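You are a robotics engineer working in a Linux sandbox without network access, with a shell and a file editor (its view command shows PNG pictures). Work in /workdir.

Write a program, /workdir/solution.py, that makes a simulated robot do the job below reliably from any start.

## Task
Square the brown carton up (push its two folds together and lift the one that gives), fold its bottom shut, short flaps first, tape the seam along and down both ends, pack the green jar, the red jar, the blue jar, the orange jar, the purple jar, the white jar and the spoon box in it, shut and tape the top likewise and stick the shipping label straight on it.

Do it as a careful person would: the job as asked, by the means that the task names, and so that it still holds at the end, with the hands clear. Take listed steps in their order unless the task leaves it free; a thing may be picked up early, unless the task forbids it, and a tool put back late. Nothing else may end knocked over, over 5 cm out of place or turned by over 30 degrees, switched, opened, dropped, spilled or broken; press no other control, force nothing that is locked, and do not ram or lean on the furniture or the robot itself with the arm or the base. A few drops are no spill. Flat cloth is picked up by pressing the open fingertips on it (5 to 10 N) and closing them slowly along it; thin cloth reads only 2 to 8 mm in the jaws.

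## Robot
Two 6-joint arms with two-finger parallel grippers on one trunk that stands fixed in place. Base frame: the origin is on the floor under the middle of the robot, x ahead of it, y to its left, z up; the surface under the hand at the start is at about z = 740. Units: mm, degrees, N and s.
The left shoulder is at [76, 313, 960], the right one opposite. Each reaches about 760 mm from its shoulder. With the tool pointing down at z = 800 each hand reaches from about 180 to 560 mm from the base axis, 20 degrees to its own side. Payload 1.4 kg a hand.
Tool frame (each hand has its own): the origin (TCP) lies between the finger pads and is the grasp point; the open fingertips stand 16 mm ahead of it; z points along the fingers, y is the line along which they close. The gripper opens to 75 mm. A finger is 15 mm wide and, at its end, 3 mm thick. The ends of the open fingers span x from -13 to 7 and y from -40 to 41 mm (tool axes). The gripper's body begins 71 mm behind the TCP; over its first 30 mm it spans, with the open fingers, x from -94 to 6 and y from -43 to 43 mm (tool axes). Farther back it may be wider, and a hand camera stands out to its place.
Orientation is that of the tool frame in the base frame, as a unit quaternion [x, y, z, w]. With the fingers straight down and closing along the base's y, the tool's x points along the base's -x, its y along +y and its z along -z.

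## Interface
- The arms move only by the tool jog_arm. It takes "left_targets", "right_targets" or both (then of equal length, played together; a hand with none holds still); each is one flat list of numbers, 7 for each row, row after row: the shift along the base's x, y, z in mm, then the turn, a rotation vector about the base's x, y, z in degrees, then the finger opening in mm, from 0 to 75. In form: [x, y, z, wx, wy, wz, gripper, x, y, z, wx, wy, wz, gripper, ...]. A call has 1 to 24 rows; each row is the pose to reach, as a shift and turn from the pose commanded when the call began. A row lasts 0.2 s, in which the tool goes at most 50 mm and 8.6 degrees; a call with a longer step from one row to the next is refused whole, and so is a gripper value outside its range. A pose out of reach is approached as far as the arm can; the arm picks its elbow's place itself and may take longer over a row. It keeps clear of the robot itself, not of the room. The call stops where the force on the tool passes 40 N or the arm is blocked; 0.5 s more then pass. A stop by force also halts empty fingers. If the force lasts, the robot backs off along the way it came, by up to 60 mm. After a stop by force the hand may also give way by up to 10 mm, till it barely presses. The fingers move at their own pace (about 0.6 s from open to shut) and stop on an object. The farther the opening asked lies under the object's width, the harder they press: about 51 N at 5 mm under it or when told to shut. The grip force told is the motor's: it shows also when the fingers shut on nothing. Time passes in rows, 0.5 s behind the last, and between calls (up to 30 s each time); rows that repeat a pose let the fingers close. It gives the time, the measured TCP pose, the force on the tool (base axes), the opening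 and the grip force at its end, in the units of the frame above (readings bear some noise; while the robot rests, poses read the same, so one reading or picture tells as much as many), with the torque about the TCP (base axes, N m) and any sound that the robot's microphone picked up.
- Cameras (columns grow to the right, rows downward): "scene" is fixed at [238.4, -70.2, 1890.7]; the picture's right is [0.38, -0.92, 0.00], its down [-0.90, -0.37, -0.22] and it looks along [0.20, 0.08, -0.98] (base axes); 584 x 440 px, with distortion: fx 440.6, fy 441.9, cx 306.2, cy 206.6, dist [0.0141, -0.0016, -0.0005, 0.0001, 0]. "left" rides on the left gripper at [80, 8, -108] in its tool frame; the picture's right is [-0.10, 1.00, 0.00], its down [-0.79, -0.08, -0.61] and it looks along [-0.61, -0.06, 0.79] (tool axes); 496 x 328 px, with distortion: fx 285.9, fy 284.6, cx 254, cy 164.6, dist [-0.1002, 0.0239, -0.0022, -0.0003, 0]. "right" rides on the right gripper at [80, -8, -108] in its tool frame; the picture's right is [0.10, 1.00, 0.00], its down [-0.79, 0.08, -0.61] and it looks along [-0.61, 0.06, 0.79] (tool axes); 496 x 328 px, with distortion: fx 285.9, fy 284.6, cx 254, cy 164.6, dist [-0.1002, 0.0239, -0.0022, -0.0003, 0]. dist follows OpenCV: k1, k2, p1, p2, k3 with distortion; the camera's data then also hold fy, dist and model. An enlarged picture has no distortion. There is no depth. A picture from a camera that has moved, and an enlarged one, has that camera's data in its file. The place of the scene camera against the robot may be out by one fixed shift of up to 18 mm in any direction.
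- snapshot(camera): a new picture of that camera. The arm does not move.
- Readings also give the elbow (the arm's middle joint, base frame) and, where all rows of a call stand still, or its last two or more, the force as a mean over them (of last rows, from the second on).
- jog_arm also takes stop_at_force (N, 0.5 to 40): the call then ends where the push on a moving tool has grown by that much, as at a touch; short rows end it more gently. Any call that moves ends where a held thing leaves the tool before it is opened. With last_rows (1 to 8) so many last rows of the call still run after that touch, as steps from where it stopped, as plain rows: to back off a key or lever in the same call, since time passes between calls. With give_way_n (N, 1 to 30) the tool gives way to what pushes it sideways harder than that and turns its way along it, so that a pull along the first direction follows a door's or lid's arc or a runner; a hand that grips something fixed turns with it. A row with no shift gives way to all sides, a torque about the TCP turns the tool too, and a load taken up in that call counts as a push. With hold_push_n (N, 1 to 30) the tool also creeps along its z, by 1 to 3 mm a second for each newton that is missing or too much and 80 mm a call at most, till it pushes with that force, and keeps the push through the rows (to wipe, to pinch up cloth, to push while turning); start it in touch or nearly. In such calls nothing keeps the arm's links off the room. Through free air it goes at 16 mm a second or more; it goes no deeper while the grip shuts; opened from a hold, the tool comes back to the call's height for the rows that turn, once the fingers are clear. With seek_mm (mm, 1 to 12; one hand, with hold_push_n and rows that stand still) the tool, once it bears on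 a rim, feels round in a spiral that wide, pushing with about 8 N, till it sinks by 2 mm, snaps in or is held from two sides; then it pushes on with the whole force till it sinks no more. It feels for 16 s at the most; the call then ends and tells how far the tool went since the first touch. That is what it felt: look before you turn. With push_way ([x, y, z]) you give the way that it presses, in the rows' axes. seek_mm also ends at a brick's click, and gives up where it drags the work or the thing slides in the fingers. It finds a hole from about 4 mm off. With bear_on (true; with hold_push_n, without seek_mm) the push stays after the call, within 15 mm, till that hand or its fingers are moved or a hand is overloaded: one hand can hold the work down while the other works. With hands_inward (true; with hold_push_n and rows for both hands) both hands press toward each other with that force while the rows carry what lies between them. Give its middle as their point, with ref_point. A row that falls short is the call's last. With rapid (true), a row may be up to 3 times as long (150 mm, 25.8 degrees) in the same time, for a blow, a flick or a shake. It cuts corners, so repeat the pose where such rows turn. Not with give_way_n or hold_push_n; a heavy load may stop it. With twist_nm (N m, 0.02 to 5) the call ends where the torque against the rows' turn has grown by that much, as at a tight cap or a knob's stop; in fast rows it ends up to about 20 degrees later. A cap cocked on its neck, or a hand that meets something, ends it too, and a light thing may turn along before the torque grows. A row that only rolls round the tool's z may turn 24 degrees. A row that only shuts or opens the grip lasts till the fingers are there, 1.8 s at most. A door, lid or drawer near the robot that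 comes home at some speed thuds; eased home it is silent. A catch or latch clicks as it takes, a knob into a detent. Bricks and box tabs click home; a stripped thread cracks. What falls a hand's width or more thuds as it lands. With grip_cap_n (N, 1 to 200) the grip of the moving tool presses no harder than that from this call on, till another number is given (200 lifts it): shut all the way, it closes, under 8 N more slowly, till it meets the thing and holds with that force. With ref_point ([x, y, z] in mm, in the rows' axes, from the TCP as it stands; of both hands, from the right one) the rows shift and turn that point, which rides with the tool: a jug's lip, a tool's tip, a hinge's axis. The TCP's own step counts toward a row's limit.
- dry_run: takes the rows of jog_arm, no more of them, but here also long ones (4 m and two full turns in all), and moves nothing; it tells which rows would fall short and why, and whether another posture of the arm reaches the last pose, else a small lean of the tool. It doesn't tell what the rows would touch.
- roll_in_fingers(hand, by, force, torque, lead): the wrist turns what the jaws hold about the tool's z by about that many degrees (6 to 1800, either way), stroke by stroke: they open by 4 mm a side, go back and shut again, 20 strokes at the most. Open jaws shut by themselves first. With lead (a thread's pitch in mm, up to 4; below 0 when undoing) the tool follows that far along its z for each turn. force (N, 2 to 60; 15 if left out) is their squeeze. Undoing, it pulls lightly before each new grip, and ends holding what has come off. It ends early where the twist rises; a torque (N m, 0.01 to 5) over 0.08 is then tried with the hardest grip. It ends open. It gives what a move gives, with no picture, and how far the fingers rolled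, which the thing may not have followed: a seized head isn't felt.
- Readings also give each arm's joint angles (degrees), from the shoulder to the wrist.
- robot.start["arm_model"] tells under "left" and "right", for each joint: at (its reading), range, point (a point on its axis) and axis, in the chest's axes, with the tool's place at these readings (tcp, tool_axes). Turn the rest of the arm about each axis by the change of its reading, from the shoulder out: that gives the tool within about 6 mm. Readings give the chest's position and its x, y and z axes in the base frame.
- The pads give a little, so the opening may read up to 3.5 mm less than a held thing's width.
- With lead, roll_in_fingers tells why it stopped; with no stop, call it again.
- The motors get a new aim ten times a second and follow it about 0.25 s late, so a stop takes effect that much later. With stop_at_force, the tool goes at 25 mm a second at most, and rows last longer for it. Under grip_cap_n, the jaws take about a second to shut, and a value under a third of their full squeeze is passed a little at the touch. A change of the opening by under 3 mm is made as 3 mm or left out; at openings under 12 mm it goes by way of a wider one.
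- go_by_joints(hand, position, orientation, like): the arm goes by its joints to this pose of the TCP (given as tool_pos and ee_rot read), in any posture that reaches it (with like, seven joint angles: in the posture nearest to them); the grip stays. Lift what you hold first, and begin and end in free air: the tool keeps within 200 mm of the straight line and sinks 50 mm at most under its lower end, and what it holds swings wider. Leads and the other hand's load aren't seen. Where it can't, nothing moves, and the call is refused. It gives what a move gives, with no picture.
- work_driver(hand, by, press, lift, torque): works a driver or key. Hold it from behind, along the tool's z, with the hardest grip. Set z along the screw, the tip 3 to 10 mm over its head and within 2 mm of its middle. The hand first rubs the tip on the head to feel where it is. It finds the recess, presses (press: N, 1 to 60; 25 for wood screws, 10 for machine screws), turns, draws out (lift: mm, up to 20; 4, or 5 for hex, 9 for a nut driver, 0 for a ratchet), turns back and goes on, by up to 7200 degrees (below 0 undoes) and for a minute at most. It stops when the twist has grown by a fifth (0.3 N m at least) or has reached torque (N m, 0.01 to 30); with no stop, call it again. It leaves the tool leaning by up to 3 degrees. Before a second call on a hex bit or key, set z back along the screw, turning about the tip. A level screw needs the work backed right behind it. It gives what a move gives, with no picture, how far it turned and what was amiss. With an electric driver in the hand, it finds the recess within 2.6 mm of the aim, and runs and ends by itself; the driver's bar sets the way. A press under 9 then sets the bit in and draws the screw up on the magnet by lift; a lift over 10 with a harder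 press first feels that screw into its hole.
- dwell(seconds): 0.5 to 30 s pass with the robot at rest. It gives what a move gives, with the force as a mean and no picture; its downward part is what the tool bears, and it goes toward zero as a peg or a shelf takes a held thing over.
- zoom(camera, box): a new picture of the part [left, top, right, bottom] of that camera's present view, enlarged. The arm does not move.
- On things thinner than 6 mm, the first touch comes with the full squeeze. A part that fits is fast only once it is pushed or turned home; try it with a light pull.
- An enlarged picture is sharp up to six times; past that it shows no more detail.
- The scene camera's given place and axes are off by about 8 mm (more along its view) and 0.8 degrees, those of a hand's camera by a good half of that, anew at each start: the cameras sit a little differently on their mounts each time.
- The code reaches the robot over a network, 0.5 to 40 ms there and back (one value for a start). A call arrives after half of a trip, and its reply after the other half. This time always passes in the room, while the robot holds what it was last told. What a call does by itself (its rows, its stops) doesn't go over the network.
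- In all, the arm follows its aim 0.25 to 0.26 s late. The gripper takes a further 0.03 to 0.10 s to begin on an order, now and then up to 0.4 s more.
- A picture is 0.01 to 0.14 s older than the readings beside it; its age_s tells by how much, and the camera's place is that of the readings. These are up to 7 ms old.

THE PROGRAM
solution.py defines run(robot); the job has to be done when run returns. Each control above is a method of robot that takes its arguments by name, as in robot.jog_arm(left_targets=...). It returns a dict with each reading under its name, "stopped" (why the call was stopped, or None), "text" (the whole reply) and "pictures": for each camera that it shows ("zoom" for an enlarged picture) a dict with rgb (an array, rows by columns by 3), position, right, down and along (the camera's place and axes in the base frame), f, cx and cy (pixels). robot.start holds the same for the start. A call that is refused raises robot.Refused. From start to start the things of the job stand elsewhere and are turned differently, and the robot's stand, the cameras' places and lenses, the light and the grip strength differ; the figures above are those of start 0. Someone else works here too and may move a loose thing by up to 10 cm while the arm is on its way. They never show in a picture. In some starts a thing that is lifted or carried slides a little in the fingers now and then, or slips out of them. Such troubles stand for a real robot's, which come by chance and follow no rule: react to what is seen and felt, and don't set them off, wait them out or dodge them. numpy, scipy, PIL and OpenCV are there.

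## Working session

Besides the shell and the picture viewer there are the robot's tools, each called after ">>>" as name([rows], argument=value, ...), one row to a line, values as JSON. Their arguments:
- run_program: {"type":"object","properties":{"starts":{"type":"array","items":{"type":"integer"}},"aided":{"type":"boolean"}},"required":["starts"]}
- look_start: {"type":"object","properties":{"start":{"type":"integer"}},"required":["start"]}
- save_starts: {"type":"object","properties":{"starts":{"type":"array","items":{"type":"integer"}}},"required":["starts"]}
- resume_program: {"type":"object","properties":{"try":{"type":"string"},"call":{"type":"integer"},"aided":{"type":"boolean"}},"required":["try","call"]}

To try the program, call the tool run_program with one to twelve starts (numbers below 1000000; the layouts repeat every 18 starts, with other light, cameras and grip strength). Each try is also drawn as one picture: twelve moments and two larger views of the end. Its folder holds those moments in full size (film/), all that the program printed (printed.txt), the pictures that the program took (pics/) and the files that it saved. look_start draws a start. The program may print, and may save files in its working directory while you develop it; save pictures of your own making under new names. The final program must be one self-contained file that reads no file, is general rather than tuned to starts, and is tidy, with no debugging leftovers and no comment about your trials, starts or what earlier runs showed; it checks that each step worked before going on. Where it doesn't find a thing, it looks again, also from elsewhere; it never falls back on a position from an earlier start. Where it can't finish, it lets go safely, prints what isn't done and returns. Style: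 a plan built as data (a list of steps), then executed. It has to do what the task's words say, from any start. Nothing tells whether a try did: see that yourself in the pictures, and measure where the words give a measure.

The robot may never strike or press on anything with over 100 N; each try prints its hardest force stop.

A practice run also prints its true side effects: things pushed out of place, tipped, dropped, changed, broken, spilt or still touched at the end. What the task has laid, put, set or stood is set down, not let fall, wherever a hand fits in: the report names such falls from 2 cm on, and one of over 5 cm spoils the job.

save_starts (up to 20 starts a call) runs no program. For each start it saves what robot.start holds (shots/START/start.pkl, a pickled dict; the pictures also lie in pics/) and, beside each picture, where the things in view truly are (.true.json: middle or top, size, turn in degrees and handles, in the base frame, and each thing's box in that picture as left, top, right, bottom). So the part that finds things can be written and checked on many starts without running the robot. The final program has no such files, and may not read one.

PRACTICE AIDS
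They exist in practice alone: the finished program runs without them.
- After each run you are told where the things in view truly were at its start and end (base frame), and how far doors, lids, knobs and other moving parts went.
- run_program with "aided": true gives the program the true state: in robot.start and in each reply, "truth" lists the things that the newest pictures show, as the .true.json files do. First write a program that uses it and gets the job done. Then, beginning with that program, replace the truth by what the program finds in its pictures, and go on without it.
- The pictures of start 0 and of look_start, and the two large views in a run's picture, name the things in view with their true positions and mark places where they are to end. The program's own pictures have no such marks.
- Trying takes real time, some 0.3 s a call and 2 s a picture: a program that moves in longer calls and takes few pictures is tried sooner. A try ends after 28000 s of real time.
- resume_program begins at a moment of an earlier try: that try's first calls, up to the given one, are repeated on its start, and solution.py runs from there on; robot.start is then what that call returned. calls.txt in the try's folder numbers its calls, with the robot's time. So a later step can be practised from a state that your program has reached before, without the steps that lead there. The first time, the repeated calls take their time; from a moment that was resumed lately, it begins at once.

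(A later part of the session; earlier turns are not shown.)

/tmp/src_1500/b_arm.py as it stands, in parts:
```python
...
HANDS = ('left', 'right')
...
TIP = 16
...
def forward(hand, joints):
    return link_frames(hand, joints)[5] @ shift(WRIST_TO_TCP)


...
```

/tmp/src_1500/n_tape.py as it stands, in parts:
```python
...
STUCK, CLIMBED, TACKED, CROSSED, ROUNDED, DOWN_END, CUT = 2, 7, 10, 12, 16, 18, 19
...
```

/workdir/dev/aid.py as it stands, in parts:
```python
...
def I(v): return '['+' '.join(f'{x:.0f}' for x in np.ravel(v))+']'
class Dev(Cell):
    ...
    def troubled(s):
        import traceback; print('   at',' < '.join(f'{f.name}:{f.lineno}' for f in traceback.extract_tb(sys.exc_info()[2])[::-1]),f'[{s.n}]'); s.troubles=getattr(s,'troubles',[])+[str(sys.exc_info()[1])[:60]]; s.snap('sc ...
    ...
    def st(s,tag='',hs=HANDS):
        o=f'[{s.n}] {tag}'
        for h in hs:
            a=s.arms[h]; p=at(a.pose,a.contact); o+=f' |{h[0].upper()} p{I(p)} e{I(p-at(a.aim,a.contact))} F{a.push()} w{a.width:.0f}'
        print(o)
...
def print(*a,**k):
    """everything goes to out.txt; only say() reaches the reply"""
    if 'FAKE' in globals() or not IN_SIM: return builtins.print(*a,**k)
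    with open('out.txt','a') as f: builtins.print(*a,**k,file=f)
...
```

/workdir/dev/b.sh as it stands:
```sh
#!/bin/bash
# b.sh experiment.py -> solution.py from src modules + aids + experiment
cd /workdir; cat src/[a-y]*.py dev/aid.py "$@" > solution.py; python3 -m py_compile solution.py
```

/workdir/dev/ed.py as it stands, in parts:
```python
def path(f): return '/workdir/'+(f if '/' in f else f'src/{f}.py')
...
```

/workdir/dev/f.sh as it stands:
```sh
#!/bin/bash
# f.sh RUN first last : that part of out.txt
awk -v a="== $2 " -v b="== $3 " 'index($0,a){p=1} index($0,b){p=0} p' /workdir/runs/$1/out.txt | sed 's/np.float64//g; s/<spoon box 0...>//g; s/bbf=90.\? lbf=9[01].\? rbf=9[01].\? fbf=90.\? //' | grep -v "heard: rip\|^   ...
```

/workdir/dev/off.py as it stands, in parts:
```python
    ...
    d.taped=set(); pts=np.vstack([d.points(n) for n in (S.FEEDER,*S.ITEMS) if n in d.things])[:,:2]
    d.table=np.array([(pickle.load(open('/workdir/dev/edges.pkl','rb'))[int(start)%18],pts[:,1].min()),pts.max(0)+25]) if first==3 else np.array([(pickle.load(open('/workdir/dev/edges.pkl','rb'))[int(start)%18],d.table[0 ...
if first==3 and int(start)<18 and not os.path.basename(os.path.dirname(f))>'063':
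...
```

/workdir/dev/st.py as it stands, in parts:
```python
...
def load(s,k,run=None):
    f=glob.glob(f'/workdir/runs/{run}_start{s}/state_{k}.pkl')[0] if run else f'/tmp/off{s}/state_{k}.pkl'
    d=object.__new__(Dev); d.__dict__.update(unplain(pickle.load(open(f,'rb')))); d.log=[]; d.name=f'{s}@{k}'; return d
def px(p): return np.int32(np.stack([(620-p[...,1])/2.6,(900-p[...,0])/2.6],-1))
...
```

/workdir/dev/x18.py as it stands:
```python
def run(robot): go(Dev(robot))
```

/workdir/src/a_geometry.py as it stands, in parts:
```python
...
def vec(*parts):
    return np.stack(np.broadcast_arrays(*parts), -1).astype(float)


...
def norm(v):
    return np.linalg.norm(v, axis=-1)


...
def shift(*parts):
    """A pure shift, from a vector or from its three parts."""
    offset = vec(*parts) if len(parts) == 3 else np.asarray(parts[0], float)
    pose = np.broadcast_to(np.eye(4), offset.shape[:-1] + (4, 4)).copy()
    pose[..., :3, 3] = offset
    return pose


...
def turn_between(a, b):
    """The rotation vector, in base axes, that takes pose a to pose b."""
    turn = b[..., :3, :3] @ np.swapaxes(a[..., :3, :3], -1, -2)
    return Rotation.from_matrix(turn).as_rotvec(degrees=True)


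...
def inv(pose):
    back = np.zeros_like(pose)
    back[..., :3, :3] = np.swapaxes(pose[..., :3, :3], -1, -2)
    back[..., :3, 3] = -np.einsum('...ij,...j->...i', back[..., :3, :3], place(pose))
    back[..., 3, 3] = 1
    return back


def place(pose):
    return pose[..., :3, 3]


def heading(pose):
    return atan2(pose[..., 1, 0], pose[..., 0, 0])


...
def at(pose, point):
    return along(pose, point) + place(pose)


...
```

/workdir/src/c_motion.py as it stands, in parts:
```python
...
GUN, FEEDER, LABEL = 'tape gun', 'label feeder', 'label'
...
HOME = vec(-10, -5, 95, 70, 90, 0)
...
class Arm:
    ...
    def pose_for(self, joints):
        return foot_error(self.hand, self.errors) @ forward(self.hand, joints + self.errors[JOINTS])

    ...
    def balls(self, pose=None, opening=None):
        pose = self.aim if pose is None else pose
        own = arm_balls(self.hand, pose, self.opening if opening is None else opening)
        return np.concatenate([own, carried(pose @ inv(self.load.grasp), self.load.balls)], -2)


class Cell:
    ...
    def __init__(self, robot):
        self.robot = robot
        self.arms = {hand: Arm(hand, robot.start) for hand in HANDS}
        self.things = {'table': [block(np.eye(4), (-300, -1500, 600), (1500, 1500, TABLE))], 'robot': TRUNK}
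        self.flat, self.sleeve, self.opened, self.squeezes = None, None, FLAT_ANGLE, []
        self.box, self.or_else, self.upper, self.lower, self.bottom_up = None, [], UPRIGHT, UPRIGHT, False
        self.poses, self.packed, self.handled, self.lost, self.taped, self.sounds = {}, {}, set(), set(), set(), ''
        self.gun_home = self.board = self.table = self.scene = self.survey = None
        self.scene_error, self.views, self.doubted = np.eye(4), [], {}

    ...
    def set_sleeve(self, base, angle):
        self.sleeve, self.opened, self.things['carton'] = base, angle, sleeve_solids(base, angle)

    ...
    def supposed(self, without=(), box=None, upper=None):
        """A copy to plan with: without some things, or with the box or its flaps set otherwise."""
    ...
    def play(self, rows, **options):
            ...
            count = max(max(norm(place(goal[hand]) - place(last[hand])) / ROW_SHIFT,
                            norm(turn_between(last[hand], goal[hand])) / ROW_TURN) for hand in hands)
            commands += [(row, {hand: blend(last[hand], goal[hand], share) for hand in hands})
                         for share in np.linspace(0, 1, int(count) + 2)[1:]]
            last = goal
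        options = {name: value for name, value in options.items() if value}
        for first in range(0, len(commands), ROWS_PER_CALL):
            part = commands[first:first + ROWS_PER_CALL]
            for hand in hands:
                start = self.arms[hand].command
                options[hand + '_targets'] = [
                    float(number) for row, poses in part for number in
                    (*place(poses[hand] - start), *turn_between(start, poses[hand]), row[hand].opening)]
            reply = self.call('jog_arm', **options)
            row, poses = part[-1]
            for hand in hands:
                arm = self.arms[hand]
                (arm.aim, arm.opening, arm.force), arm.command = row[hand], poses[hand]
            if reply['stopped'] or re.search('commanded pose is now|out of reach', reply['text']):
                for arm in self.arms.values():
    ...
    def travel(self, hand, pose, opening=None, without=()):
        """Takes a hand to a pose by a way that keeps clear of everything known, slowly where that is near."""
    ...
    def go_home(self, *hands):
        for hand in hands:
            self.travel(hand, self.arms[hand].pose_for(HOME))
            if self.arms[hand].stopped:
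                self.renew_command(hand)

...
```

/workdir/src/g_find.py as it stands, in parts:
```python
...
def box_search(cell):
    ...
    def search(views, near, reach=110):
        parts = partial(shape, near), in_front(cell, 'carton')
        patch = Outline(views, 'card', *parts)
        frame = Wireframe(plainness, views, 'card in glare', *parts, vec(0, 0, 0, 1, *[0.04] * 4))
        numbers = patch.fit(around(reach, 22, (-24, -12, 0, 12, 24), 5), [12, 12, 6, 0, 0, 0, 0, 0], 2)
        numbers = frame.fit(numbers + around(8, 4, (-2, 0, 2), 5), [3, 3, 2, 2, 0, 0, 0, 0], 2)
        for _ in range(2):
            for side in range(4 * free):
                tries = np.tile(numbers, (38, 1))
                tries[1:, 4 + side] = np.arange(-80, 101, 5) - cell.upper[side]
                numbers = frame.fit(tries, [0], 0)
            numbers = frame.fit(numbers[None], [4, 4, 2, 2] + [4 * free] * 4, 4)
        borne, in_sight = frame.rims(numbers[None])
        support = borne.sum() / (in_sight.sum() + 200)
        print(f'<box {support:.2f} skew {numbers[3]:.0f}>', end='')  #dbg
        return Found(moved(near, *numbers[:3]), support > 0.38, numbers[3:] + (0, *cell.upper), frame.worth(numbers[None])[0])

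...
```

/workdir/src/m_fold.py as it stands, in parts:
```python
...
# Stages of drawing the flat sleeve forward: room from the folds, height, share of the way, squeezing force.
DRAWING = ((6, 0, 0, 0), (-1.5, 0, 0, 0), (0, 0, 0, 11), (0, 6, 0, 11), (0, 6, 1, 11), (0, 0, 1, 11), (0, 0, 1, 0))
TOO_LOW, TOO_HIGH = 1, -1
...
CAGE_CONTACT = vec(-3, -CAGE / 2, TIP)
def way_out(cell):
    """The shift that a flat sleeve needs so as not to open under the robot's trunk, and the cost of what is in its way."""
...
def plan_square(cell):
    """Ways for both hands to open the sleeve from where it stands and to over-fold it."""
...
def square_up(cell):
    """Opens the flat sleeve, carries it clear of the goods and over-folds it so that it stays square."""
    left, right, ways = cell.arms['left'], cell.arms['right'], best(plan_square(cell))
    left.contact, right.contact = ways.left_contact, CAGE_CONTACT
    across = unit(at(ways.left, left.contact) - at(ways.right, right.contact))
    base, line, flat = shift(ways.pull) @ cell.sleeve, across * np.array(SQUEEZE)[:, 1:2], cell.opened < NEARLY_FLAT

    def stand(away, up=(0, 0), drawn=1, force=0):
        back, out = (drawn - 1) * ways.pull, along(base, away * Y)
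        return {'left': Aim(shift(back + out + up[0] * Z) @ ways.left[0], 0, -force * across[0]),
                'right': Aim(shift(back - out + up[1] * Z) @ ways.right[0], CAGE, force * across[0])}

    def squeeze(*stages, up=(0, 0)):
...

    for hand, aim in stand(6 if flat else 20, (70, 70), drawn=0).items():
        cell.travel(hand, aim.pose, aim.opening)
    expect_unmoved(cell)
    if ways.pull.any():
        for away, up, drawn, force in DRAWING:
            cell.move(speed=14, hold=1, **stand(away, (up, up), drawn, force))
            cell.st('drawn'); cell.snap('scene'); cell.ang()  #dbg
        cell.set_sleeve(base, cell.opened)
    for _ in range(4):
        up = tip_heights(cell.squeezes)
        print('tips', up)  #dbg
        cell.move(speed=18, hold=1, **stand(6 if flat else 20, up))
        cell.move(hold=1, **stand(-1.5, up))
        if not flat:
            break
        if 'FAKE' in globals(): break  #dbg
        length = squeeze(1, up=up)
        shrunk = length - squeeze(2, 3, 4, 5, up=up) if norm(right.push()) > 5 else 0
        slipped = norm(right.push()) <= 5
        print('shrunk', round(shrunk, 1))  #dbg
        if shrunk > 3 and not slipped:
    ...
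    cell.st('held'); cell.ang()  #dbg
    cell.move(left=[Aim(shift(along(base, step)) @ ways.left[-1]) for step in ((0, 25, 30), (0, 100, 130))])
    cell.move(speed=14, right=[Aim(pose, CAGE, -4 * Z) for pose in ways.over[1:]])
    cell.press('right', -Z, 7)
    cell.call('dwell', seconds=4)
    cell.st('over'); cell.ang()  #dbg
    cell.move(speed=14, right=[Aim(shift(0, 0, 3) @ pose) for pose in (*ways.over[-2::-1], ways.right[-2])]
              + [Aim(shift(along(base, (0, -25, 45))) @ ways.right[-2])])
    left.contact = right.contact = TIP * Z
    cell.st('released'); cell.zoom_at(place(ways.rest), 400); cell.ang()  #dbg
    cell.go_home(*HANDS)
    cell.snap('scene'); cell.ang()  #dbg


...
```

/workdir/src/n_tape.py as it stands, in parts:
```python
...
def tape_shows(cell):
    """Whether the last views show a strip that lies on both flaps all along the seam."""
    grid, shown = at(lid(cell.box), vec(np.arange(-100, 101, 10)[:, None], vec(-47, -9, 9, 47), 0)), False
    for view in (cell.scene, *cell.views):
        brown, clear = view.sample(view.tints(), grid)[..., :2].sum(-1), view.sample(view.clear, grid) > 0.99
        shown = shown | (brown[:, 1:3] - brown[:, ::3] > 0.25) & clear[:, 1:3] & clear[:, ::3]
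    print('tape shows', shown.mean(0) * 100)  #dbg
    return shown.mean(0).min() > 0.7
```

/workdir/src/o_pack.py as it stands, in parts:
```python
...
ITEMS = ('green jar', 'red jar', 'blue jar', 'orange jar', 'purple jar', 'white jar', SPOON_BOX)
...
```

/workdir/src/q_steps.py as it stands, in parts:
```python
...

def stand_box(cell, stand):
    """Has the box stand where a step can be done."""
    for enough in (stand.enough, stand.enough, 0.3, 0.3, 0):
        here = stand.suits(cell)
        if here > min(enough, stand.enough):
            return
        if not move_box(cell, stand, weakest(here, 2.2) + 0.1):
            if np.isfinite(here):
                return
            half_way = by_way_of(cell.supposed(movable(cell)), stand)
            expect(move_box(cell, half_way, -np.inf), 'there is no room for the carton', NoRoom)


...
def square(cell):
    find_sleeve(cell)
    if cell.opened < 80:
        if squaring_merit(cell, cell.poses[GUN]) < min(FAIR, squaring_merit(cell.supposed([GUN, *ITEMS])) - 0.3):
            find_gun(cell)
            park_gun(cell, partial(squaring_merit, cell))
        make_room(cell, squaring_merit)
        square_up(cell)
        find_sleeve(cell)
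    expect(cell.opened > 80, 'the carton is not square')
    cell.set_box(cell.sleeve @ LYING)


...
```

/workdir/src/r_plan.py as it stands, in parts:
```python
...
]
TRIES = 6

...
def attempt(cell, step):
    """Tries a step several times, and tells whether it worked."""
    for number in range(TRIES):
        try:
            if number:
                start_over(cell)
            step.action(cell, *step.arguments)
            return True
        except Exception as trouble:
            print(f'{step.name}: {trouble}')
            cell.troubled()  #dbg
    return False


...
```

```bash
cd /workdir; grep -c "would meet" runs/06[3-9]_*/out.txt | grep -v ":0"; grep -h "would meet" runs/06[3-9]_*/out.txt | cut -c1-170 | grep -v "\[1[4578]" ; grep -n "press_options" src/*.py; cat src/o_pack.py
```

```text
runs/069_start87/out.txt:4
src/n_tape.py:111:def press_options(cell, hand, seam, spots, opening, others, count=1):
src/n_tape.py:154:        first = press_options(cell, 'left', seam, [(72, 0), (86, 0)], SPREAD, balls[:TACKED + 1])
src/n_tape.py:155:        second = press_options(cell, 'left', seam, [(x, -55) for x in (-70, -25, 25)], 0, balls[CROSSED:])
src/p_label.py:71:            holds = press_options(cell, 'left', goal, [(45, -15), (45, 15)], 0, busy, 10)
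# ---------------------------------------------------------------------------------------------
# Packing. An item's frame lies in the middle of its foot.
# ---------------------------------------------------------------------------------------------

SPOON_BOX = 'spoon box'
ITEMS = ('green jar', 'red jar', 'blue jar', 'orange jar', 'purple jar', 'white jar', SPOON_BOX)
JAR_RADIUS, JAR_HEIGHT, SPOON_SIZE = 24, 56, vec(115, 34, 32)
FLOOR = -SHORT_WALL / 2
SPOON_BOX_GRIP = 25
# Where each item is lowered into the box and where it is pushed toward, x toward the left hand.
PATTERN = (((60, 10), (88, 27)), ((45, -20), (88, -27)), ((5, 15), (42, 27)), ((-5, -20), (42, -27)),
           ((-38, 15), (-7, 27)), ((-52, -20), (-7, -27)), ((-80, 0), (-67, 0)))


def item_solids(name, pose):
    if name == SPOON_BOX:
        return [block(pose, SPOON_SIZE * vec(-0.5, -0.5, 0), SPOON_SIZE * vec(0.5, 0.5, 1))]
    return [drum(pose, JAR_RADIUS, JAR_HEIGHT)]


def item_balls(name):
    if name == SPOON_BOX:
        return vec(np.linspace(-42, 42, 5), 0, 17, 17)
    return vec(0, 0, vec(24, 36), 24)


def item_width(name):
    return SPOON_SIZE[1] if name == SPOON_BOX else 2 * JAR_RADIUS


def item_height(name):
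    return SPOON_SIZE[2] if name == SPOON_BOX else JAR_HEIGHT


Hold = namedtuple('Hold', 'lean offset depth')


def item_grasp(name, hold, tilt=0):
    """The tool's pose on an item: leaning, off its middle, the pads this deep under its top."""
    return (shift(-hold.offset, 0, item_height(name) - hold.depth) @ rot(X, tilt) @ rot(Y, -hold.lean) @ DOWN
            @ shift(0, 0, 8 - TIP))


def packing_holds(name):
    if name == SPOON_BOX:
        return [Hold(lean, offset, 5) for lean in (-8, 0, 8, 16) for offset in (20, 32, 44)]
    return [Hold(lean, 0, 10) for lean in (-16, -8, 0, 8, 16, 24)]


def moving_holds(name, pose):
    if name == SPOON_BOX:
        return [Hold(lean, offset, 13) for lean in (0, 15, -15, 30, 45) for offset in (0, -35, 35)]
    if lies(pose):
        return [Hold(lean, 0, 12) for lean in (52, 58, 63, -45, 90, -90)]
    return [Hold(lean, 0, 18 - lean / 6) for lean in (0, 15, -15, 30, 42, 52, 58, 63)]


def item_spins(name):
    return range(0, 360, 180 if name == SPOON_BOX else 15)


def item_in_sight(cell, hand, name, pose, tools):
    """Whether the hand's camera has a free line to an item's top from these poses of the tool."""
    return sight_room(cell, hand, place(tools @ cell.arms[hand].mount), at(pose, item_height(name) * Z), name) > 15


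def table_options(cell, hand, name, pose, hold, taking=True):
    """Ways down to an item's place on the table, and back up. The jaws straighten a skew spoon box."""
    slack = (0, -12, 12, -25, 25) if name == SPOON_BOX and taking else (0,)
    c = choices(spin=item_spins(name), opening=(75, item_width(name) + 14), slant=(0, 0.6), skew=slack,
                tilt=slack if hold.depth > 10 else (0,))
    away = unit((place(pose) - WORK) * (X + Y))
    lifts = shift(vec(85, 45, 15, 0)[:, None] * (Z + c.slant[..., None] * away))
    offset = shift(-hold.offset, 0, 0)
    poses = lifts @ pose @ rot(Z, c.spin) @ offset @ rot(Z, c.skew) @ inv(offset) @ item_grasp(name, hold, c.tilt)
    own = gap(carried(lifts[:, :2] @ pose, item_balls(name)), cell.solids('table', name)).min(-1)
    hidden = ~item_in_sight(cell, hand, name, pose, poses[:, 0])
    cost = (75 - c.opening) / 60 * (1 + np.abs(c.skew)) + (np.abs(c.skew) + np.abs(c.tilt)) / 40 + c.slant / 4
    return cell.options(hand, poses, c.opening, np.where(own > 0, cost.ravel() + hidden / 8, np.inf), without=[name])


def reach_merit(cell, name):
    """The merit of getting hold of an item once those before it are packed; the right hand would have to hand it on."""
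    then, record = cell.supposed(ITEMS[:ITEMS.index(name)]), -np.inf
    for hand, hold in itertools.product(HANDS, moving_holds(name, cell.poses[name])):
        if record < FAIR:
            for option in table_options(then, hand, name, cell.poses[name], hold)[:1]:
                record = max(record, min(option.merit, FAIR) - (hand == 'right'))
    return record + 1


def movable(cell):
    """The goods on the table that a hand can get hold of, the nearest to the work first."""
    return [name for name in loose(cell) if any(table_options(cell, hand, name, cell.poses[name], hold)
                                                for hand in HANDS for hold in moving_holds(name, cell.poses[name]))]


def floor(box):
    """The frame in the middle of the box's floor, x toward the left hand."""
    return box @ rot(Z, 90 * sides_by_hand(box, SHORT_FLAPS)['left']) @ shift(0, 0, FLOOR)


def planned_seat(name):
    """Where an item should come to stand on the box's floor, which is a little short of where it is pushed toward."""
    x, y = PATTERN[ITEMS.index(name)][1]
    return shift(x - 3.5, y, 0) @ rot(Z, 90)


def packed_pose(cell, name):
    return floor(cell.box) @ cell.packed.get(name, planned_seat(name))


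def pack_options(cell, name, hold):
    """Ways for the left hand to lower an item into the box and slide it to its place, nudging its neighbours along."""
    c = choices(spin=item_spins(name), tilt=(0, -9, 9), back=(0, -8, 12, 25))
    (x, y), end = PATTERN[ITEMS.index(name)]
    stops = np.array([(60, 0, 175), (x, y / 2, 100), (x, y, 50), (x, y, 6), (*end, 6),
                      (*end, 2 * (name == SPOON_BOX)), (*end, 30), (end[0], 0, 90), (60, 0, 150)])
    stops = stops + vec(-c.back * np.isin(range(9), (1, 2, 3)), 0, np.abs(c.tilt) / 3)
    poses = floor(cell.box) @ shift(stops) @ rot(Z, 90 + c.spin) @ item_grasp(name, hold, c.tilt)
    packed = ITEMS[:ITEMS.index(name)]
    inside = [solid for other in packed for solid in item_solids(other, packed_pose(cell, other))]
    nudged = [solid for other in packed for solid in item_solids(other, floor(cell.box) @ shift(3.5, 0, 0) @ planned_seat(other))]
    around = cell.solids('table', name, *packed)
    fingers = carried(poses, finger_balls(item_width(name)))
    own = carried(poses @ inv(item_grasp(name, hold)), item_balls(name))
    free = np.min([gap(carried(poses, HAND_BODY), around + inside).min(-1) + 3, gap(fingers, around).min(-1) + 5,
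                   gap(fingers[:, 3], inside) + 3, gap(own[:, 2:4], around + inside).min(-1) + 1], 0)
    nudge = np.maximum(0, -np.minimum(gap(fingers[:, 5], nudged), 2 * gap(own[:, 5], nudged)))
    merits = merit(joint_room(cell.arms['left'].joints_for(poses)).min(-1), 2 * free) - nudge / 20
    merits = merits - np.ravel(np.abs(c.tilt) / 25 + np.abs(c.back) / 100)
    return [Option(merits[n], n, poses[n], 0) for n in np.argsort(-merits)[:1] if np.isfinite(merits[n])]


def last_look(cell, hand, name, hold, tool):
    """How far an item stands off its place, seen from the hand or else from above; None if it seems to be gone."""
    pose = cell.poses[name]
    if hold.lean < 35 and item_in_sight(cell, hand, name, pose, tool[None]):
        found = item_search(cell, name)([take_view(cell, hand)], pose, 12)
        print('item check', found.sure, place(found.pose - pose))  #dbg
        return place(found.pose - pose) if found.sure and norm(place(found.pose - pose)) < 8 else None
    found = item_search(cell, name)([overview(cell)], pose)
    print('item check above', found.sure, place(found.pose - pose))  #dbg
    return None if found.sure and norm(place(found.pose - pose)) > 18 else 0 * Z


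def take_item(cell, hand, name, hold, option):
    """Picks an item up. A doubt about its place is not raised again once a closer look has cleared it."""
    pose, way = cell.poses[name], option.way
    cell.travel(hand, way[0], option.opening[0])
    if norm(cell.doubted.pop(name, 0 * Z) - place(pose)) > 6:
        off = last_look(cell, hand, name, hold, way[0])
        if off is None:
            cell.doubted[name] = place(pose)
            raise Trouble(f'the {name} is no longer where it was')
        way = shift(off / 2) @ way
    pick_up(cell, hand, Load(name, way, option.opening[0], item_grasp(name, hold), item_width(name), 1.2, 0 * Z,
                             item_balls(name), SPOON_BOX_GRIP if name == SPOON_BOX else FULL_GRIP))


def bare_spots(cell, name):
    """Places of the table for an item, and their costs: it is best away from the work and near the left hand."""
    c = choices(x=range(180, 660, 25), y=range(-300, 600, 25), yaw=range(0, 180, 45 if name == SPOON_BOX else 180))
    spots = on_table(c.x, c.y, c.yaw)[:, 0]
    room = gap(carried(spots, item_balls(name)), cell.solids('table', name))
    costs = (np.abs(norm((place(spots) - BASE['left'])[:, :2]) - 340) / 120 - np.minimum(room, 60) / 25
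             + np.maximum(0, 330 - norm(place(spots) - WORK)) / 70)
    usable = (room > 20) & (cell.inside_table(place(spots)) > 36)
    return spots[usable], costs[usable] / 3


def move_item(cell, name, suits):
    """Stands an item on a bare place of the table whose pose `suits`.

    A fallen jar that points the wrong way to be stood up is only laid down the right way round.
    """
    pose, takes, plans, (spots, costs) = cell.poses[name], [], [], bare_spots(cell, name)
    for hand in HANDS:
        takes += sorted(((take.merit - abs(hold.lean) / 150, hand, hold, take) for hold in moving_holds(name, pose)
                         for take in table_options(cell, hand, name, pose, hold)[:1]), reverse=True)[:3]
    expect(takes, f'the {name} is out of reach', NoRoom)
    if all(abs(hold.lean) == 90 for _, _, hold, _ in takes):
        spots, suits = spots @ rot(Z, 120) @ shift(-JAR_HEIGHT / 2, 0, JAR_RADIUS) @ rot(Y, 90), lies
    for spot, _ in varied(spots, costs):
        score, plan = top((weakest(score, put.merit), (hand, hold, take, put)) for score, hand, hold, take in takes
                          for put in table_options(cell, hand, name, spot, hold, taking=False)[:1])
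        if plan and suits(spot):
            plans.append((score, plan))
        if len(plans) == 3 or top(plans)[0] > GOOD:
            break
    hand, hold, take, put = best(*plans)
    print('move', name, hand, hold, take.merit.round(2), put.merit.round(2), I(place(put.way[-1])))  #dbg
    take_item(cell, hand, name, hold, take)
    cell.travel(hand, put.way[0])
    put_down(cell, hand, put.way, put.opening[0], put.way[-2::-1])
    cell.go_home(hand)
    find_item(cell, name)


def packing_ways(cell, name):
    """The ways into the box for an item, each with its hold, the best first."""
    puts = [(hold, option) for hold in packing_holds(name) for option in pack_options(cell, name, hold)]
    return sorted(puts, key=lambda put: -put[1].merit)[:6]


def plan_pick(cell, name, pose, puts):
    """The best way to take an item from this pose so that it can go in by one of the ways `puts`."""
    return top((weakest(put.merit, take.merit), (hold, take, put))
               for hold, put in puts for take in table_options(cell, 'left', name, pose, hold)[:1])


def pack_item(cell, name):
    """Puts an item in its place in the box, first setting it nearer if need be."""
    puts = packing_ways(cell, name)
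    expect(puts, f'there is no room in the carton for the {name}')
    wanted = min(FAIR, puts[0][1].merit - 0.3)
    for _ in range(1 + lies(cell.poses[name])):
        if plan_pick(cell, name, cell.poses[name], puts)[0] < wanted:
            move_item(cell, name, lambda pose: plan_pick(cell, name, pose, puts)[0] > wanted)
    hold, take, put = best(plan_pick(cell, name, cell.poses[name], puts))
    print('pack', name, hold, take.merit.round(2), put.merit.round(2))  #dbg
    take_item(cell, 'left', name, hold, take)
    cell.travel('left', put.way[0])
    expect_unmoved(cell)
    put_down(cell, 'left', put.way[:6], item_width(name) + 5, put.way[6:])
    cell.go_home('left')


def shows_packed(cell, name):
    """Whether the last views show the item's colour at its place in the box."""
    colour = 'yellow' if name == SPOON_BOX else name.split()[0]
    return colour_share(cell, colour, packed_pose(cell, name) @ shift(0, 0, item_height(name)), 18, 18) > 0.3


def follow_packed(cell):
    """Notes where in the box the last views show the jars."""
    for name in set(cell.packed) - {SPOON_BOX}:
        found = [item_search(cell, name)([view], packed_pose(cell, name), 25) for view in cell.views]
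        seats = [place(inv(floor(cell.box)) @ pose) for pose, sure, *_ in found if sure]
        if seats:
            cell.packed[name] = shift(np.mean(seats, 0))
```

```bash
cd /workdir; cat > /tmp/e2.py <<'EOF'
import sys; sys.path.insert(0,'/workdir/dev'); from ed import *
sub('n_tape',"0, balls[CROSSED:])","0,\n                               balls[CROSSED:] + vec(0, 0, 0, 12))")
sub('n_tape',"vec(-47, -9, 9, 47)","vec(-47, -11, 11, 47)")
sub('c_motion',"self.scene_error, self.views, self.doubted = np.eye(4), [], {}","self.scene_error, self.views, self.doubted, self.mishaps = np.eye(4), [], {}, []")
sub('q_steps','''def stand_box(cell, stand):
    """Has the box stand where a step can be done."""
''','''def wary(suits, cell):
    """The merit of a stand, which is less where the present step has gone wrong more than once."""
    near = sum(norm(place(cell.box - box)) + 3 * norm(turn_between(cell.box, box)) < 35 for box in cell.mishaps)
    return suits(cell) - 0.7 * max(0, near - 1)


def stand_box(cell, stand):
    """Has the box stand where a step can be done."""
    stand = stand._replace(suits=partial(wary, stand.suits))
''')
sub('r_plan','''    for number in range(TRIES):
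''','''    cell.mishaps = []
    for number in range(TRIES):
''')
sub('r_plan','''            cell.troubled()  #dbg
''','''            cell.mishaps += [] if cell.box is None else [cell.box]
            cell.troubled()  #dbg
''')
sub('r_plan','TRIES = 6','TRIES = 8')
EOF
python3 /tmp/e2.py; dev/b.sh dev/x18.py; cat dev/offs.sh dev/offr.sh; cat dev/off.py | head -90; nproc
```

```text
#!/bin/bash
# offs.sh "starts" [first [last]] -> /tmp/offN.txt
cd /workdir; export OMP_NUM_THREADS=1 OPENBLAS_NUM_THREADS=1
echo $1 | tr ' ' '\n' | xargs -P2 -I{} sh -c "python3 dev/off.py {} $2 $3 > /tmp/off{}.txt 2>&1"
#!/bin/bash
for s in $1; do echo -n "$s: "; grep -h "^==\|^stand\|^move\|FAIL\|^done\|CRASH\|Error" /tmp/off$s.txt | sed 's/^== \([0-9]*\).*/@\1/; s/^stand /s/; s/^move \([a-z]*\).*/M\1/' | tr '\n' ' ' | sed 's/\(@[0-9]* \)*\(@[0-9]* \)/\2/g; s/s-inf /s/g' | cut -c1-400; tail -1 /tmp/off$s.txt | sed 's/memory//'; done
"""plans the whole job offline from a recorded 'seen' state: no physics, perception assumed right.  off.py START [first [last]]"""
import sys,glob,pickle,os,time,numpy as np
sys.path.insert(0,'/workdir'); import solution as S
start=sys.argv[1]; first=int(sys.argv[2]) if len(sys.argv)>2 else 3; last=int(sys.argv[3]) if len(sys.argv)>3 else 99
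os.makedirs(f'/tmp/off{start}',exist_ok=True); os.chdir(f'/tmp/off{start}')
f=f'state_{first}.pkl' if first>3 else (sorted(glob.glob(f'/workdir/runs/*_start{start}/state_3.pkl')) or glob.glob(f'/workdir/runs/058_start{start}/state_seen.pkl'))[-1]
if len(sys.argv)>4: f=glob.glob(f'/workdir/runs/{sys.argv[4]}_start{start}/state_{first}.pkl')[0]
d=object.__new__(S.Dev); d.__dict__.update(S.unplain(pickle.load(open(f,'rb')))); d.log=[]; d.or_else=[]
for a in d.arms.values(): a.stopped=False
if 'items' in d.__dict__:
    d.poses=dict(d.items); d.handled=set(); d.sounds=''; d.poses[S.GUN]=d.gun; d.poses[S.FEEDER]=d.label; d.things[S.GUN]=d.things.pop('gun'); d.things[S.FEEDER]=d.things.pop('feeder'); del d.items
if 'seen' in f: d.flat=d.sleeve; d.bottom_up=False
if not hasattr(d,'taped'):
    d.taped=set(); pts=np.vstack([d.points(n) for n in (S.FEEDER,*S.ITEMS) if n in d.things])[:,:2]
    d.table=np.array([(pickle.load(open('/workdir/dev/edges.pkl','rb'))[int(start)%18],pts[:,1].min()),pts.max(0)+25]) if first==3 else np.array([(pickle.load(open('/workdir/dev/edges.pkl','rb'))[int(start)%18],d.table[0,1]),d.table[1]+25])
if first==3 and int(start)<18 and not os.path.basename(os.path.dirname(f))>'063':
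    grid,m,_=S.unplain(pickle.load(open('/tmp/clut.pkl','rb')))[int(start)]; pa,n=S.ndimage.label(m)
    d.things['clutter']=[S.block(np.eye(4),(*p.min(0)[:2]-5,740),(*p.max(0)[:2]+5,812)) for k in range(n) if len(p:=grid[pa==k+1])>120]
    if start=='11': d.set_thing('red jar',S.on_table(*d.truth['red jar']['centre'][:2]))
d.squeezes=[]; d.lost=set(); d.doubted={}; d.packed=d.packed or {}; S.Arm.push=lambda a:9*S.Y; S.follow_packed=lambda c:None; d.upper=tuple(d.upper); d.lower=tuple(d.lower)
class Fake:
    class Refused(Exception): pass
    def __init__(s): s.T={h:a.command for h,a in d.arms.items()}; s.r={'t':d.t}; s.jog_arm(**{h+'_targets':[0]*6+[a.opening] for h,a in d.arms.items()})
    def jog_arm(s,**kw):
        for h in S.HANDS:
            if h+'_targets' in kw:
                rows=np.reshape(kw[h+'_targets'],(-1,7)); n=len(rows); r=rows[-1]; T=S.twist([0,0,0,*r[3:6]])@s.T[h]; T[:3,3]=s.T[h][:3,3]+r[:3]; s.T[h]=T; q=S.inverse(h,T)
                s.r.update({h+'_tool_pos':list(T[:3,3]),h+'_ee_rot':list(S.Rotation.from_matrix(T[:3,:3]).as_quat()),h+'_width':r[6],h+'_joint angles':[*q[:2],0,*q[2:]]})
        s.r.update(t=s.r['t']+.5+.2*n,stopped=None,text='',pictures={}); return dict(s.r)
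    def dwell(s,seconds): return dict(s.r,**{h+'_mean force':[0,0,0] for h in S.HANDS})
d.robot=Fake(); S.FAKE=True; S.TRIES=1
def expect(ok,msg,kind=S.Trouble):
    if not ok and ('room' in msg or 'free way' in msg or 'reach' in msg): raise kind(msg)
S.expect=expect; nop=lambda *a,**k:None
S.find_box=lambda c:setattr(c,'or_else',[]); S.expect_unmoved=S.held_rep=S.pack_rep=S.take_view=S.tape_rep=S.label_rep=nop
S.find_sleeve=S.find_item=S.find_label=lambda c,*a:c.go_home(*S.HANDS); S.find_gun=lambda c:c.go_home('right')
S.item_search=S.gun_search=lambda *a:(lambda v,near,r=0:S.Found(near,True)); S.Dev.zoom_at=S.Dev.st=S.Dev.ang=S.Dev.snap=nop; S.Dev.grip=lambda c,h,o,f=None:(S.Cell.grip(c,h,o),np.nan)[1]; S.holds_on=S.tape_shows=S.shows_packed=lambda *a:True; S.label_shows=nop; S.overview=nop; S.Dev.sounds=property(lambda s:'rip snap',nop); S.Dev.catch_up=S.Dev.press=lambda *a,**k:0
S.go(d,first,last)
2
```

```bash
cd /workdir; sed -i 's/^d.squeezes=\[\]; /d.mishaps=[]; d.squeezes=[]; /' dev/off.py; sed -i 's/d.log=\[\]; d.name/d.log=[]; d.mishaps=[]; d.name/' dev/st.py; L="72 73 56 75 76 59 24 61 62 81 82 83 66 31 86 87 88 71"; time dev/offs.sh "$L" 3 3; dev/offr.sh "$L"; grep -h "^park" /tmp/off{72,73,56,75,76,59,24,61,62,81,82,83,66,31,86,87,88,71}.txt | wc -l
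```

```text
72: done [] 
 98 cpu 0
73: done [] 
 98 cpu 0
56: done [] 
 98 cpu 0
75: done [] 
 98 cpu 0
76: done [] 
 98 cpu 0
59: done [] 
 99 cpu 0
24: done ['stopped in row 4 (left hand): the force on the tool passed i', 'stopped in row 4 (left hand): the force on the tool passed i', 'stopped in row 4 (left hand): the force on the tool passed i'] 
 99 cpu 0
61: done [] 
 99 cpu 0
62: done [] 
 98 cpu 0
81: done [] 
 98 cpu 0
82: done [] 
 98 cpu 0
83: done [] 
 99 cpu 0
66: done [] 
 98 cpu 0
31: done [] 
 98 cpu 0
86: done [] 
 98 cpu 0
87: done [] 
 98 cpu 0
88: done [] 
 98 cpu 0
71: done [] 
 99 cpu 0
0
real	0m4.290s
user	0m7.157s
sys	0m1.039s
```

```bash
cd /workdir; L="72 73 56 75 76 59 24 61 62 81 82 83 66 31 86 87 88 71"; time dev/offs.sh "$L" 3 4; for s in $L; do echo "$s: $(grep -h '^park\|^move\|FAIL\|room\|Error' /tmp/off$s.txt | cut -c1-50 | tr '\n' '|') $(tail -1 /tmp/off$s.txt)"; done; time dev/offs.sh "86 87"; dev/offr.sh "86 87"
```

```text
72:  memory 116 cpu 2
73: park 30 [395 -421 769] [44]| memory 126 cpu 8
56:  memory 116 cpu 2
75: move blue jar left Hold(lean=0, offset=0, depth=18| memory 116 cpu 6
76:  memory 115 cpu 2
59:  memory 115 cpu 2
24:  memory 115 cpu 2
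61: move blue jar left Hold(lean=0, offset=0, depth=18| memory 118 cpu 5
62:  memory 116 cpu 2
81:  memory 115 cpu 2
82:  memory 115 cpu 2
83: park 11 [319 -319 769] [90]| memory 121 cpu 4
66:  memory 115 cpu 2
31: move blue jar left Hold(lean=0, offset=0, depth=18| memory 116 cpu 5
86:  memory 116 cpu 2
87: park 26 [322 -504 769] [28]| memory 122 cpu 7
88:  memory 116 cpu 2
71:  memory 115 cpu 2
86: @4 s1.0 1.63 @6 s1.18 @7 s1.0 1.0 s2.14 s1.0 2.12 s1.0 1.6 @11 Mblue @12 Morange @14 Mwhite @15 Mspoon @17 s1.28 s1.46 1.46 @18 s0.66 @20 done [] 
 141 cpu 115
87: @4 s1.0 1.0 s1.49 s1.69 1.69 s1.0 1.37 @6 s1.67 @7 s1.0 1.0 s1.66 s1.0 1.95 s1.0 1.35 @8 Mblue @9 Mgreen @15 s0.06 0.5 Mspoon @17 s1.52 1.52 @18 s1.46 @20 done [] 
 141 cpu 238
real	0m28.800s
user	0m53.603s
sys	0m2.360s

real	4m0.846s
user	5m48.795s
sys	0m4.361s
```

```bash
cd /workdir; cat > /tmp/v.py <<'EOF'
import sys; sys.path.insert(0,'/workdir/dev')
from st import *
for s in "72 73 56 75 76 59 24 61 62 81 82 83 66 31 86 87 88 71".split():
    f=sorted(glob.glob(f'/workdir/runs/*_start{s}/state_3.pkl'))[-1]; d=load(int(s),3,f.split('/')[-2][:3])
    out=[]
    for c in (d,d.supposed(ITEMS),d.supposed([GUN,*ITEMS])):
        m,w=plan_square(c)
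        if w is None: out.append('none'); continue
        base=shift(w.pull)@c.sleeve
        out.append(f"{m:.2f} L{at(inv(base)@w.left[0],w.left_contact)[0]:.0f} R{at(inv(base)@w.right[0],CAGE_CONTACT)[0]:.0f}")
    print(s,int(s)%18,' | '.join(out),'pull',w.pull[0].round() if w else '')
EOF
python3 /tmp/v.py
```

```text
72 0 1.59 L-57 R-33 | 1.79 L-17 R-33 | 1.87 L-17 R-17 pull 0.0
73 1 0.29 L-17 R-85 | 0.29 L-17 R-85 | 1.89 L-17 R-17 pull 0.0
56 2 1.06 L-100 R-33 | 1.80 L-17 R-33 | 1.90 L-17 R-17 pull 0.0
75 3 none | 0.51 L17 R57 | 0.51 L17 R57 pull 42.0
76 4 1.12 L-57 R-33 | 1.75 L-17 R-33 | 1.89 L-17 R-17 pull 0.0
59 5 1.59 L-17 R-33 | 1.79 L-17 R-33 | 1.86 L-17 R-17 pull 0.0
24 6 1.59 L-57 R-33 | 1.80 L-17 R-33 | 1.90 L-17 R-17 pull 0.0
61 7 0.66 L57 R-0 | 1.19 L-0 R-0 | 1.88 L-0 R0 pull 0.0
62 8 1.46 L-0 R-33 | 1.68 L-17 R-33 | 1.90 L-17 R-17 pull 0.0
81 9 1.03 L-17 R33 | 1.21 L-17 R33 | 1.88 L-17 R-17 pull 0.0
82 10 1.60 L-17 R0 | 1.65 L-17 R0 | 1.82 L-17 R17 pull 0.0
83 11 -inf L-17 R-100 | -inf L-17 R-100 | 1.80 L-17 R-33 pull 0.0
66 12 1.59 L-57 R-33 | 1.80 L-17 R-33 | 1.90 L-17 R-17 pull 0.0
31 13 0.68 L70 R-17 | 1.46 L-17 R-17 | 1.90 L-17 R-17 pull 0.0
86 14 1.71 L-17 R-33 | 1.79 L-17 R-33 | 1.86 L-17 R-17 pull 0.0
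87 15 -0.28 L33 R-85 | 0.09 L-17 R-85 | 1.85 L-17 R-17 pull 0.0
88 16 1.07 L70 R0 | 1.83 L-17 R-17 | 1.87 L-17 R-17 pull 0.0
71 17 1.87 L-0 R-0 | 1.86 L-17 R-0 | 1.86 L-17 R-0 pull 0.0
```

```bash
cd /workdir; cat > /tmp/v.py <<'EOF'
import sys; sys.path.insert(0,'/workdir/dev')
from st import *
orig=S.way_out
for s in "75 57 39".split():
    f=sorted(glob.glob(f'/workdir/runs/*_start{s}/state_3.pkl'))[-1]; d=load(int(s),3,f.split('/')[-2][:3])
    print(s,I(place(d.sleeve)),I(heading(d.sleeve)),I(place(d.board)))
    for extra in (0,12,24,36):
        S.TRUNK_FRONT=156+extra
        out=[]
        for c in (d,d.supposed(ITEMS),d.supposed([GUN,*ITEMS])):
            m,w=plan_square(c)
            if w is None: out.append('none'); continue
            base=shift(w.pull)@c.sleeve
            out.append(f"{m:.2f} L{at(inv(base)@w.left[0],w.left_contact)[0]:.0f} R{at(inv(base)@w.right[0],CAGE_CONTACT)[0]:.0f} cr{S.way_out(c)[1]:.1f}")
        print('  ',extra,' | '.join(out),'pull',w.pull[0].round() if w else '')
EOF
python3 /tmp/v.py
```

```text
75 [274 222 740] [-6] [610 75 740]
   0 none | 0.51 L17 R57 cr0.0 | 0.51 L17 R57 cr0.0 pull 42.0
   12 none | 0.50 L17 R57 cr0.0 | 0.50 L17 R57 cr0.0 pull 54.0
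   24 none | 0.50 L17 R57 cr0.0 | 0.50 L17 R57 cr0.0 pull 66.0
   36 none | 0.49 L17 R57 cr0.0 | 0.49 L17 R57 cr0.0 pull 78.0
57 [276 222 740] [-6] [610 77 740]
   0 none | 0.45 L-0 R57 cr0.0 | 0.45 L-0 R57 cr0.0 pull 40.0
   12 none | 0.44 L-0 R57 cr0.0 | 0.44 L-0 R57 cr0.0 pull 52.0
   24 none | 0.44 L-0 R57 cr0.0 | 0.44 L-0 R57 cr0.0 pull 64.0
   36 none | 0.43 L-0 R57 cr0.0 | 0.43 L-0 R57 cr0.0 pull 76.0
39 [274 222 740] [-6] [609 84 740]
   0 none | 0.51 L17 R57 cr0.0 | 0.51 L17 R57 cr0.0 pull 41.0
   12 none | 0.50 L17 R57 cr0.0 | 0.50 L17 R57 cr0.0 pull 53.0
   24 none | 0.50 L17 R57 cr0.0 | 0.50 L17 R57 cr0.0 pull 65.0
   36 none | 0.49 L17 R57 cr0.0 | 0.49 L17 R57 cr0.0 pull 77.0
```

```bash
cd /workdir; cat > /tmp/v.py <<'EOF'
import sys; sys.path.insert(0,'/workdir/dev')
from st import *
for s in "75".split():
    f=sorted(glob.glob(f'/workdir/runs/*_start{s}/state_3.pkl'))[-1]; d=load(int(s),3,f.split('/')[-2][:3])
    for extra in (36,42,54,66,78):
        out=[]
        for c in (d.supposed(),d.supposed(['blue jar']),d.supposed(ITEMS),d.supposed([GUN,*ITEMS])):
            c.set_sleeve(shift(extra,0,0)@d.sleeve,d.opened)
            m,w=plan_square(c)
            if w is None: out.append('none'); continue
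            base=shift(w.pull)@c.sleeve
            out.append(f"{m:.2f} L{at(inv(base)@w.left[0],w.left_contact)[0]:.0f} R{at(inv(base)@w.right[0],CAGE_CONTACT)[0]:.0f} cr{S.way_out(c)[1]:.1f}")
        print('  ',extra,' | '.join(out),'pull',w.pull[0].round() if w else '')
EOF
python3 /tmp/v.py;  W=150 dev/f.sh 069_start75 3 4 | grep -A1 "drawn" | cut -c1-150
```

```text
   36 none | 1.67 L33 R33 cr0.0 | 1.71 L-17 R33 cr0.0 | 1.73 L-17 R33 cr0.0 pull 0.0
   42 none | 1.67 L33 R33 cr0.0 | 1.81 L-17 R17 cr0.0 | 1.81 L-17 R17 cr0.0 pull 0.0
   54 none | 1.77 L17 R17 cr0.0 | 1.82 L-17 R0 cr0.0 | 1.82 L-17 R17 cr0.0 pull 0.0
   66 none | 1.84 L-0 R0 cr0.0 | 1.86 L-17 R0 cr0.0 | 1.86 L-17 R0 cr0.0 pull 0.0
   78 none | 1.86 L-0 R0 cr0.0 | 1.89 L-17 R-17 cr0.0 | 1.89 L-17 R-17 cr0.0 pull 0.0
strayed 0 [269] drawn |L p[315 328 746] e[-2 -1 3] F[-0.9 -1.4 -4.9] w0 |R p[301 -50 751] e[0 -1 1] F[-0.5  0.5 -1.5] w34
     lw=2 rw=2? [267 219 742] y-96 t0
[271] drawn |L p[315 324 744] e[-1 2 1] F[-0.3 -1.3 -2.2] w0 |R p[301 -45 750] e[-1 -4 0] F[-0.3  1.3 -2.9] w34
     lw=2 rw=2? [267 217 742] y-96 t0
[273] drawn |L p[316 322 744] e[-1 -1 1] F[ -0.9 -11.4  -2.2] w0 |R p[305 -40 751] e[3 3 1] F[ 0.  10.8 -1.6] w35
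     lw=2 rw=2? [268 218 742] y-96 t0
[275] drawn |L p[317 323 749] e[1 -1 -0] F[ -0.3 -10.    1.8] w0 |R p[305 -39 756] e[3 4 1] F[ 0.1 10.6 -1. ] w35
     lw=5 rw=2? [269 218 744] y-96 t1
[277] drawn |L p[362 323 749] e[0 -0 -0] F[ -0.4 -10.4   0.7] w0 |R p[350 -38 757] e[3 5 2] F[-0.1 10.5 -1.8] w35
     lw=6 rw=2? [315 219 744] y-96 t1
[279] drawn |L p[362 323 744] e[1 -0 1] F[ -0.9 -11.5  -2. ] w0 |R p[350 -38 752] e[3 5 3] F[-0.1 11.  -3.5] w35
     lw=3 rw=2? [315 220 742] y-96 t0
[281] drawn |L p[362 326 744] e[1 2 1] F[-0.4 -0.9 -1.6] w0 |R p[345 -44 750] e[-1 -1 0] F[ 0.   0.3 -0.4] w34
     lw=2 rw=2? [314 219 742] y-96 t0
```

```bash
cd /workdir; cat > /tmp/e2.py <<'EOF'
import sys; sys.path.insert(0,'/workdir/dev'); from ed import *
sub('m_fold','''DRAWING = ((6, 0, 0, 0), (-1.5, 0, 0, 0), (0, 0, 0, 11), (0, 6, 0, 11), (0, 6, 1, 11), (0, 0, 1, 11), (0, 0, 1, 0))''',
'''DRAWING = ((6, 0, 0, 0), (-1.5, 0, 0, 0), (0, 0, 0, 11), (0, 6, 0, 11), (0, 6, 1, 11), (0, 0, 1, 11), (0, 0, 1, 0),
           (8, 0, 1, 0), (8, 70, 1, 0))''')
sub('m_fold','''    """Opens the flat sleeve, carries it clear of the goods and over-folds it so that it stays square."""''',
'''    """Opens the flat sleeve, carries it clear of the goods and over-folds it so that it stays square.

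    A sleeve that lies too near the robot is only drawn forward.
    """''')
sub('m_fold','''        cell.set_sleeve(base, cell.opened)
    for _ in range(4):
''','''        cell.set_sleeve(base, cell.opened)
        cell.flat = base
        cell.go_home(*HANDS)
        return
    for _ in range(4):
''')
sub('m_fold','''    left.contact = right.contact = TIP * Z
    cell.st('released')''','''    cell.st('released')''')
sub('c_motion','''        for hand in hands:
            self.travel(hand, self.arms[hand].pose_for(HOME))
''','''        for hand in hands:
            self.arms[hand].contact = TIP * Z
            self.travel(hand, self.arms[hand].pose_for(HOME))
''')
sub('q_steps','''    if cell.opened < 80:
        if squaring_merit''','''    for _ in range(2):
        if cell.opened > 80:
            break
        if squaring_merit''')
EOF
python3 /tmp/e2.py; grep -n "cell.flat\|\.contact\b.*=" src/*.py | cut -c1-170
```

```text
src/c_motion.py:37:        self.hand, self.errors, self.load, self.contact = hand, USUAL_ERRORS, NO_LOAD, TIP * Z
src/c_motion.py:315:            self.arms[hand].contact = TIP * Z
src/h_survey.py:91:    cell.flat = cell.sleeve
src/m_fold.py:49:    slide = slide * np.clip(at(inv(cell.flat), place(base))[1] / slide[-1] + 1, 0, 1)
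src/m_fold.py:92:    left.contact, right.contact = ways.left_contact, CAGE_CONTACT
src/m_fold.py:116:        cell.flat = base
src/n_tape.py:189:    right.contact, cell.sounds = at(inv(TAPE_GRASP), ROLLER), ''
src/n_tape.py:220:    right.contact = TIP * Z
src/r_plan.py:29:        arm.aim, arm.force, arm.contact = arm.pose, np.zeros(3), TIP * Z
```

```bash
cd /workdir; sed -i '/^        cell.flat = base$/d' src/m_fold.py; dev/b.sh dev/x18.py; dev/offs.sh "75 72" 3 4; tail -n 3 /tmp/off75.txt /tmp/off72.txt | cut -c1-150
```

```text
==> /tmp/off75.txt <==
tips (0, np.float64(0.0))
done []
memory 116 cpu 7

==> /tmp/off72.txt <==
tips (0, np.float64(0.0))
done []
memory 115 cpu 2
```

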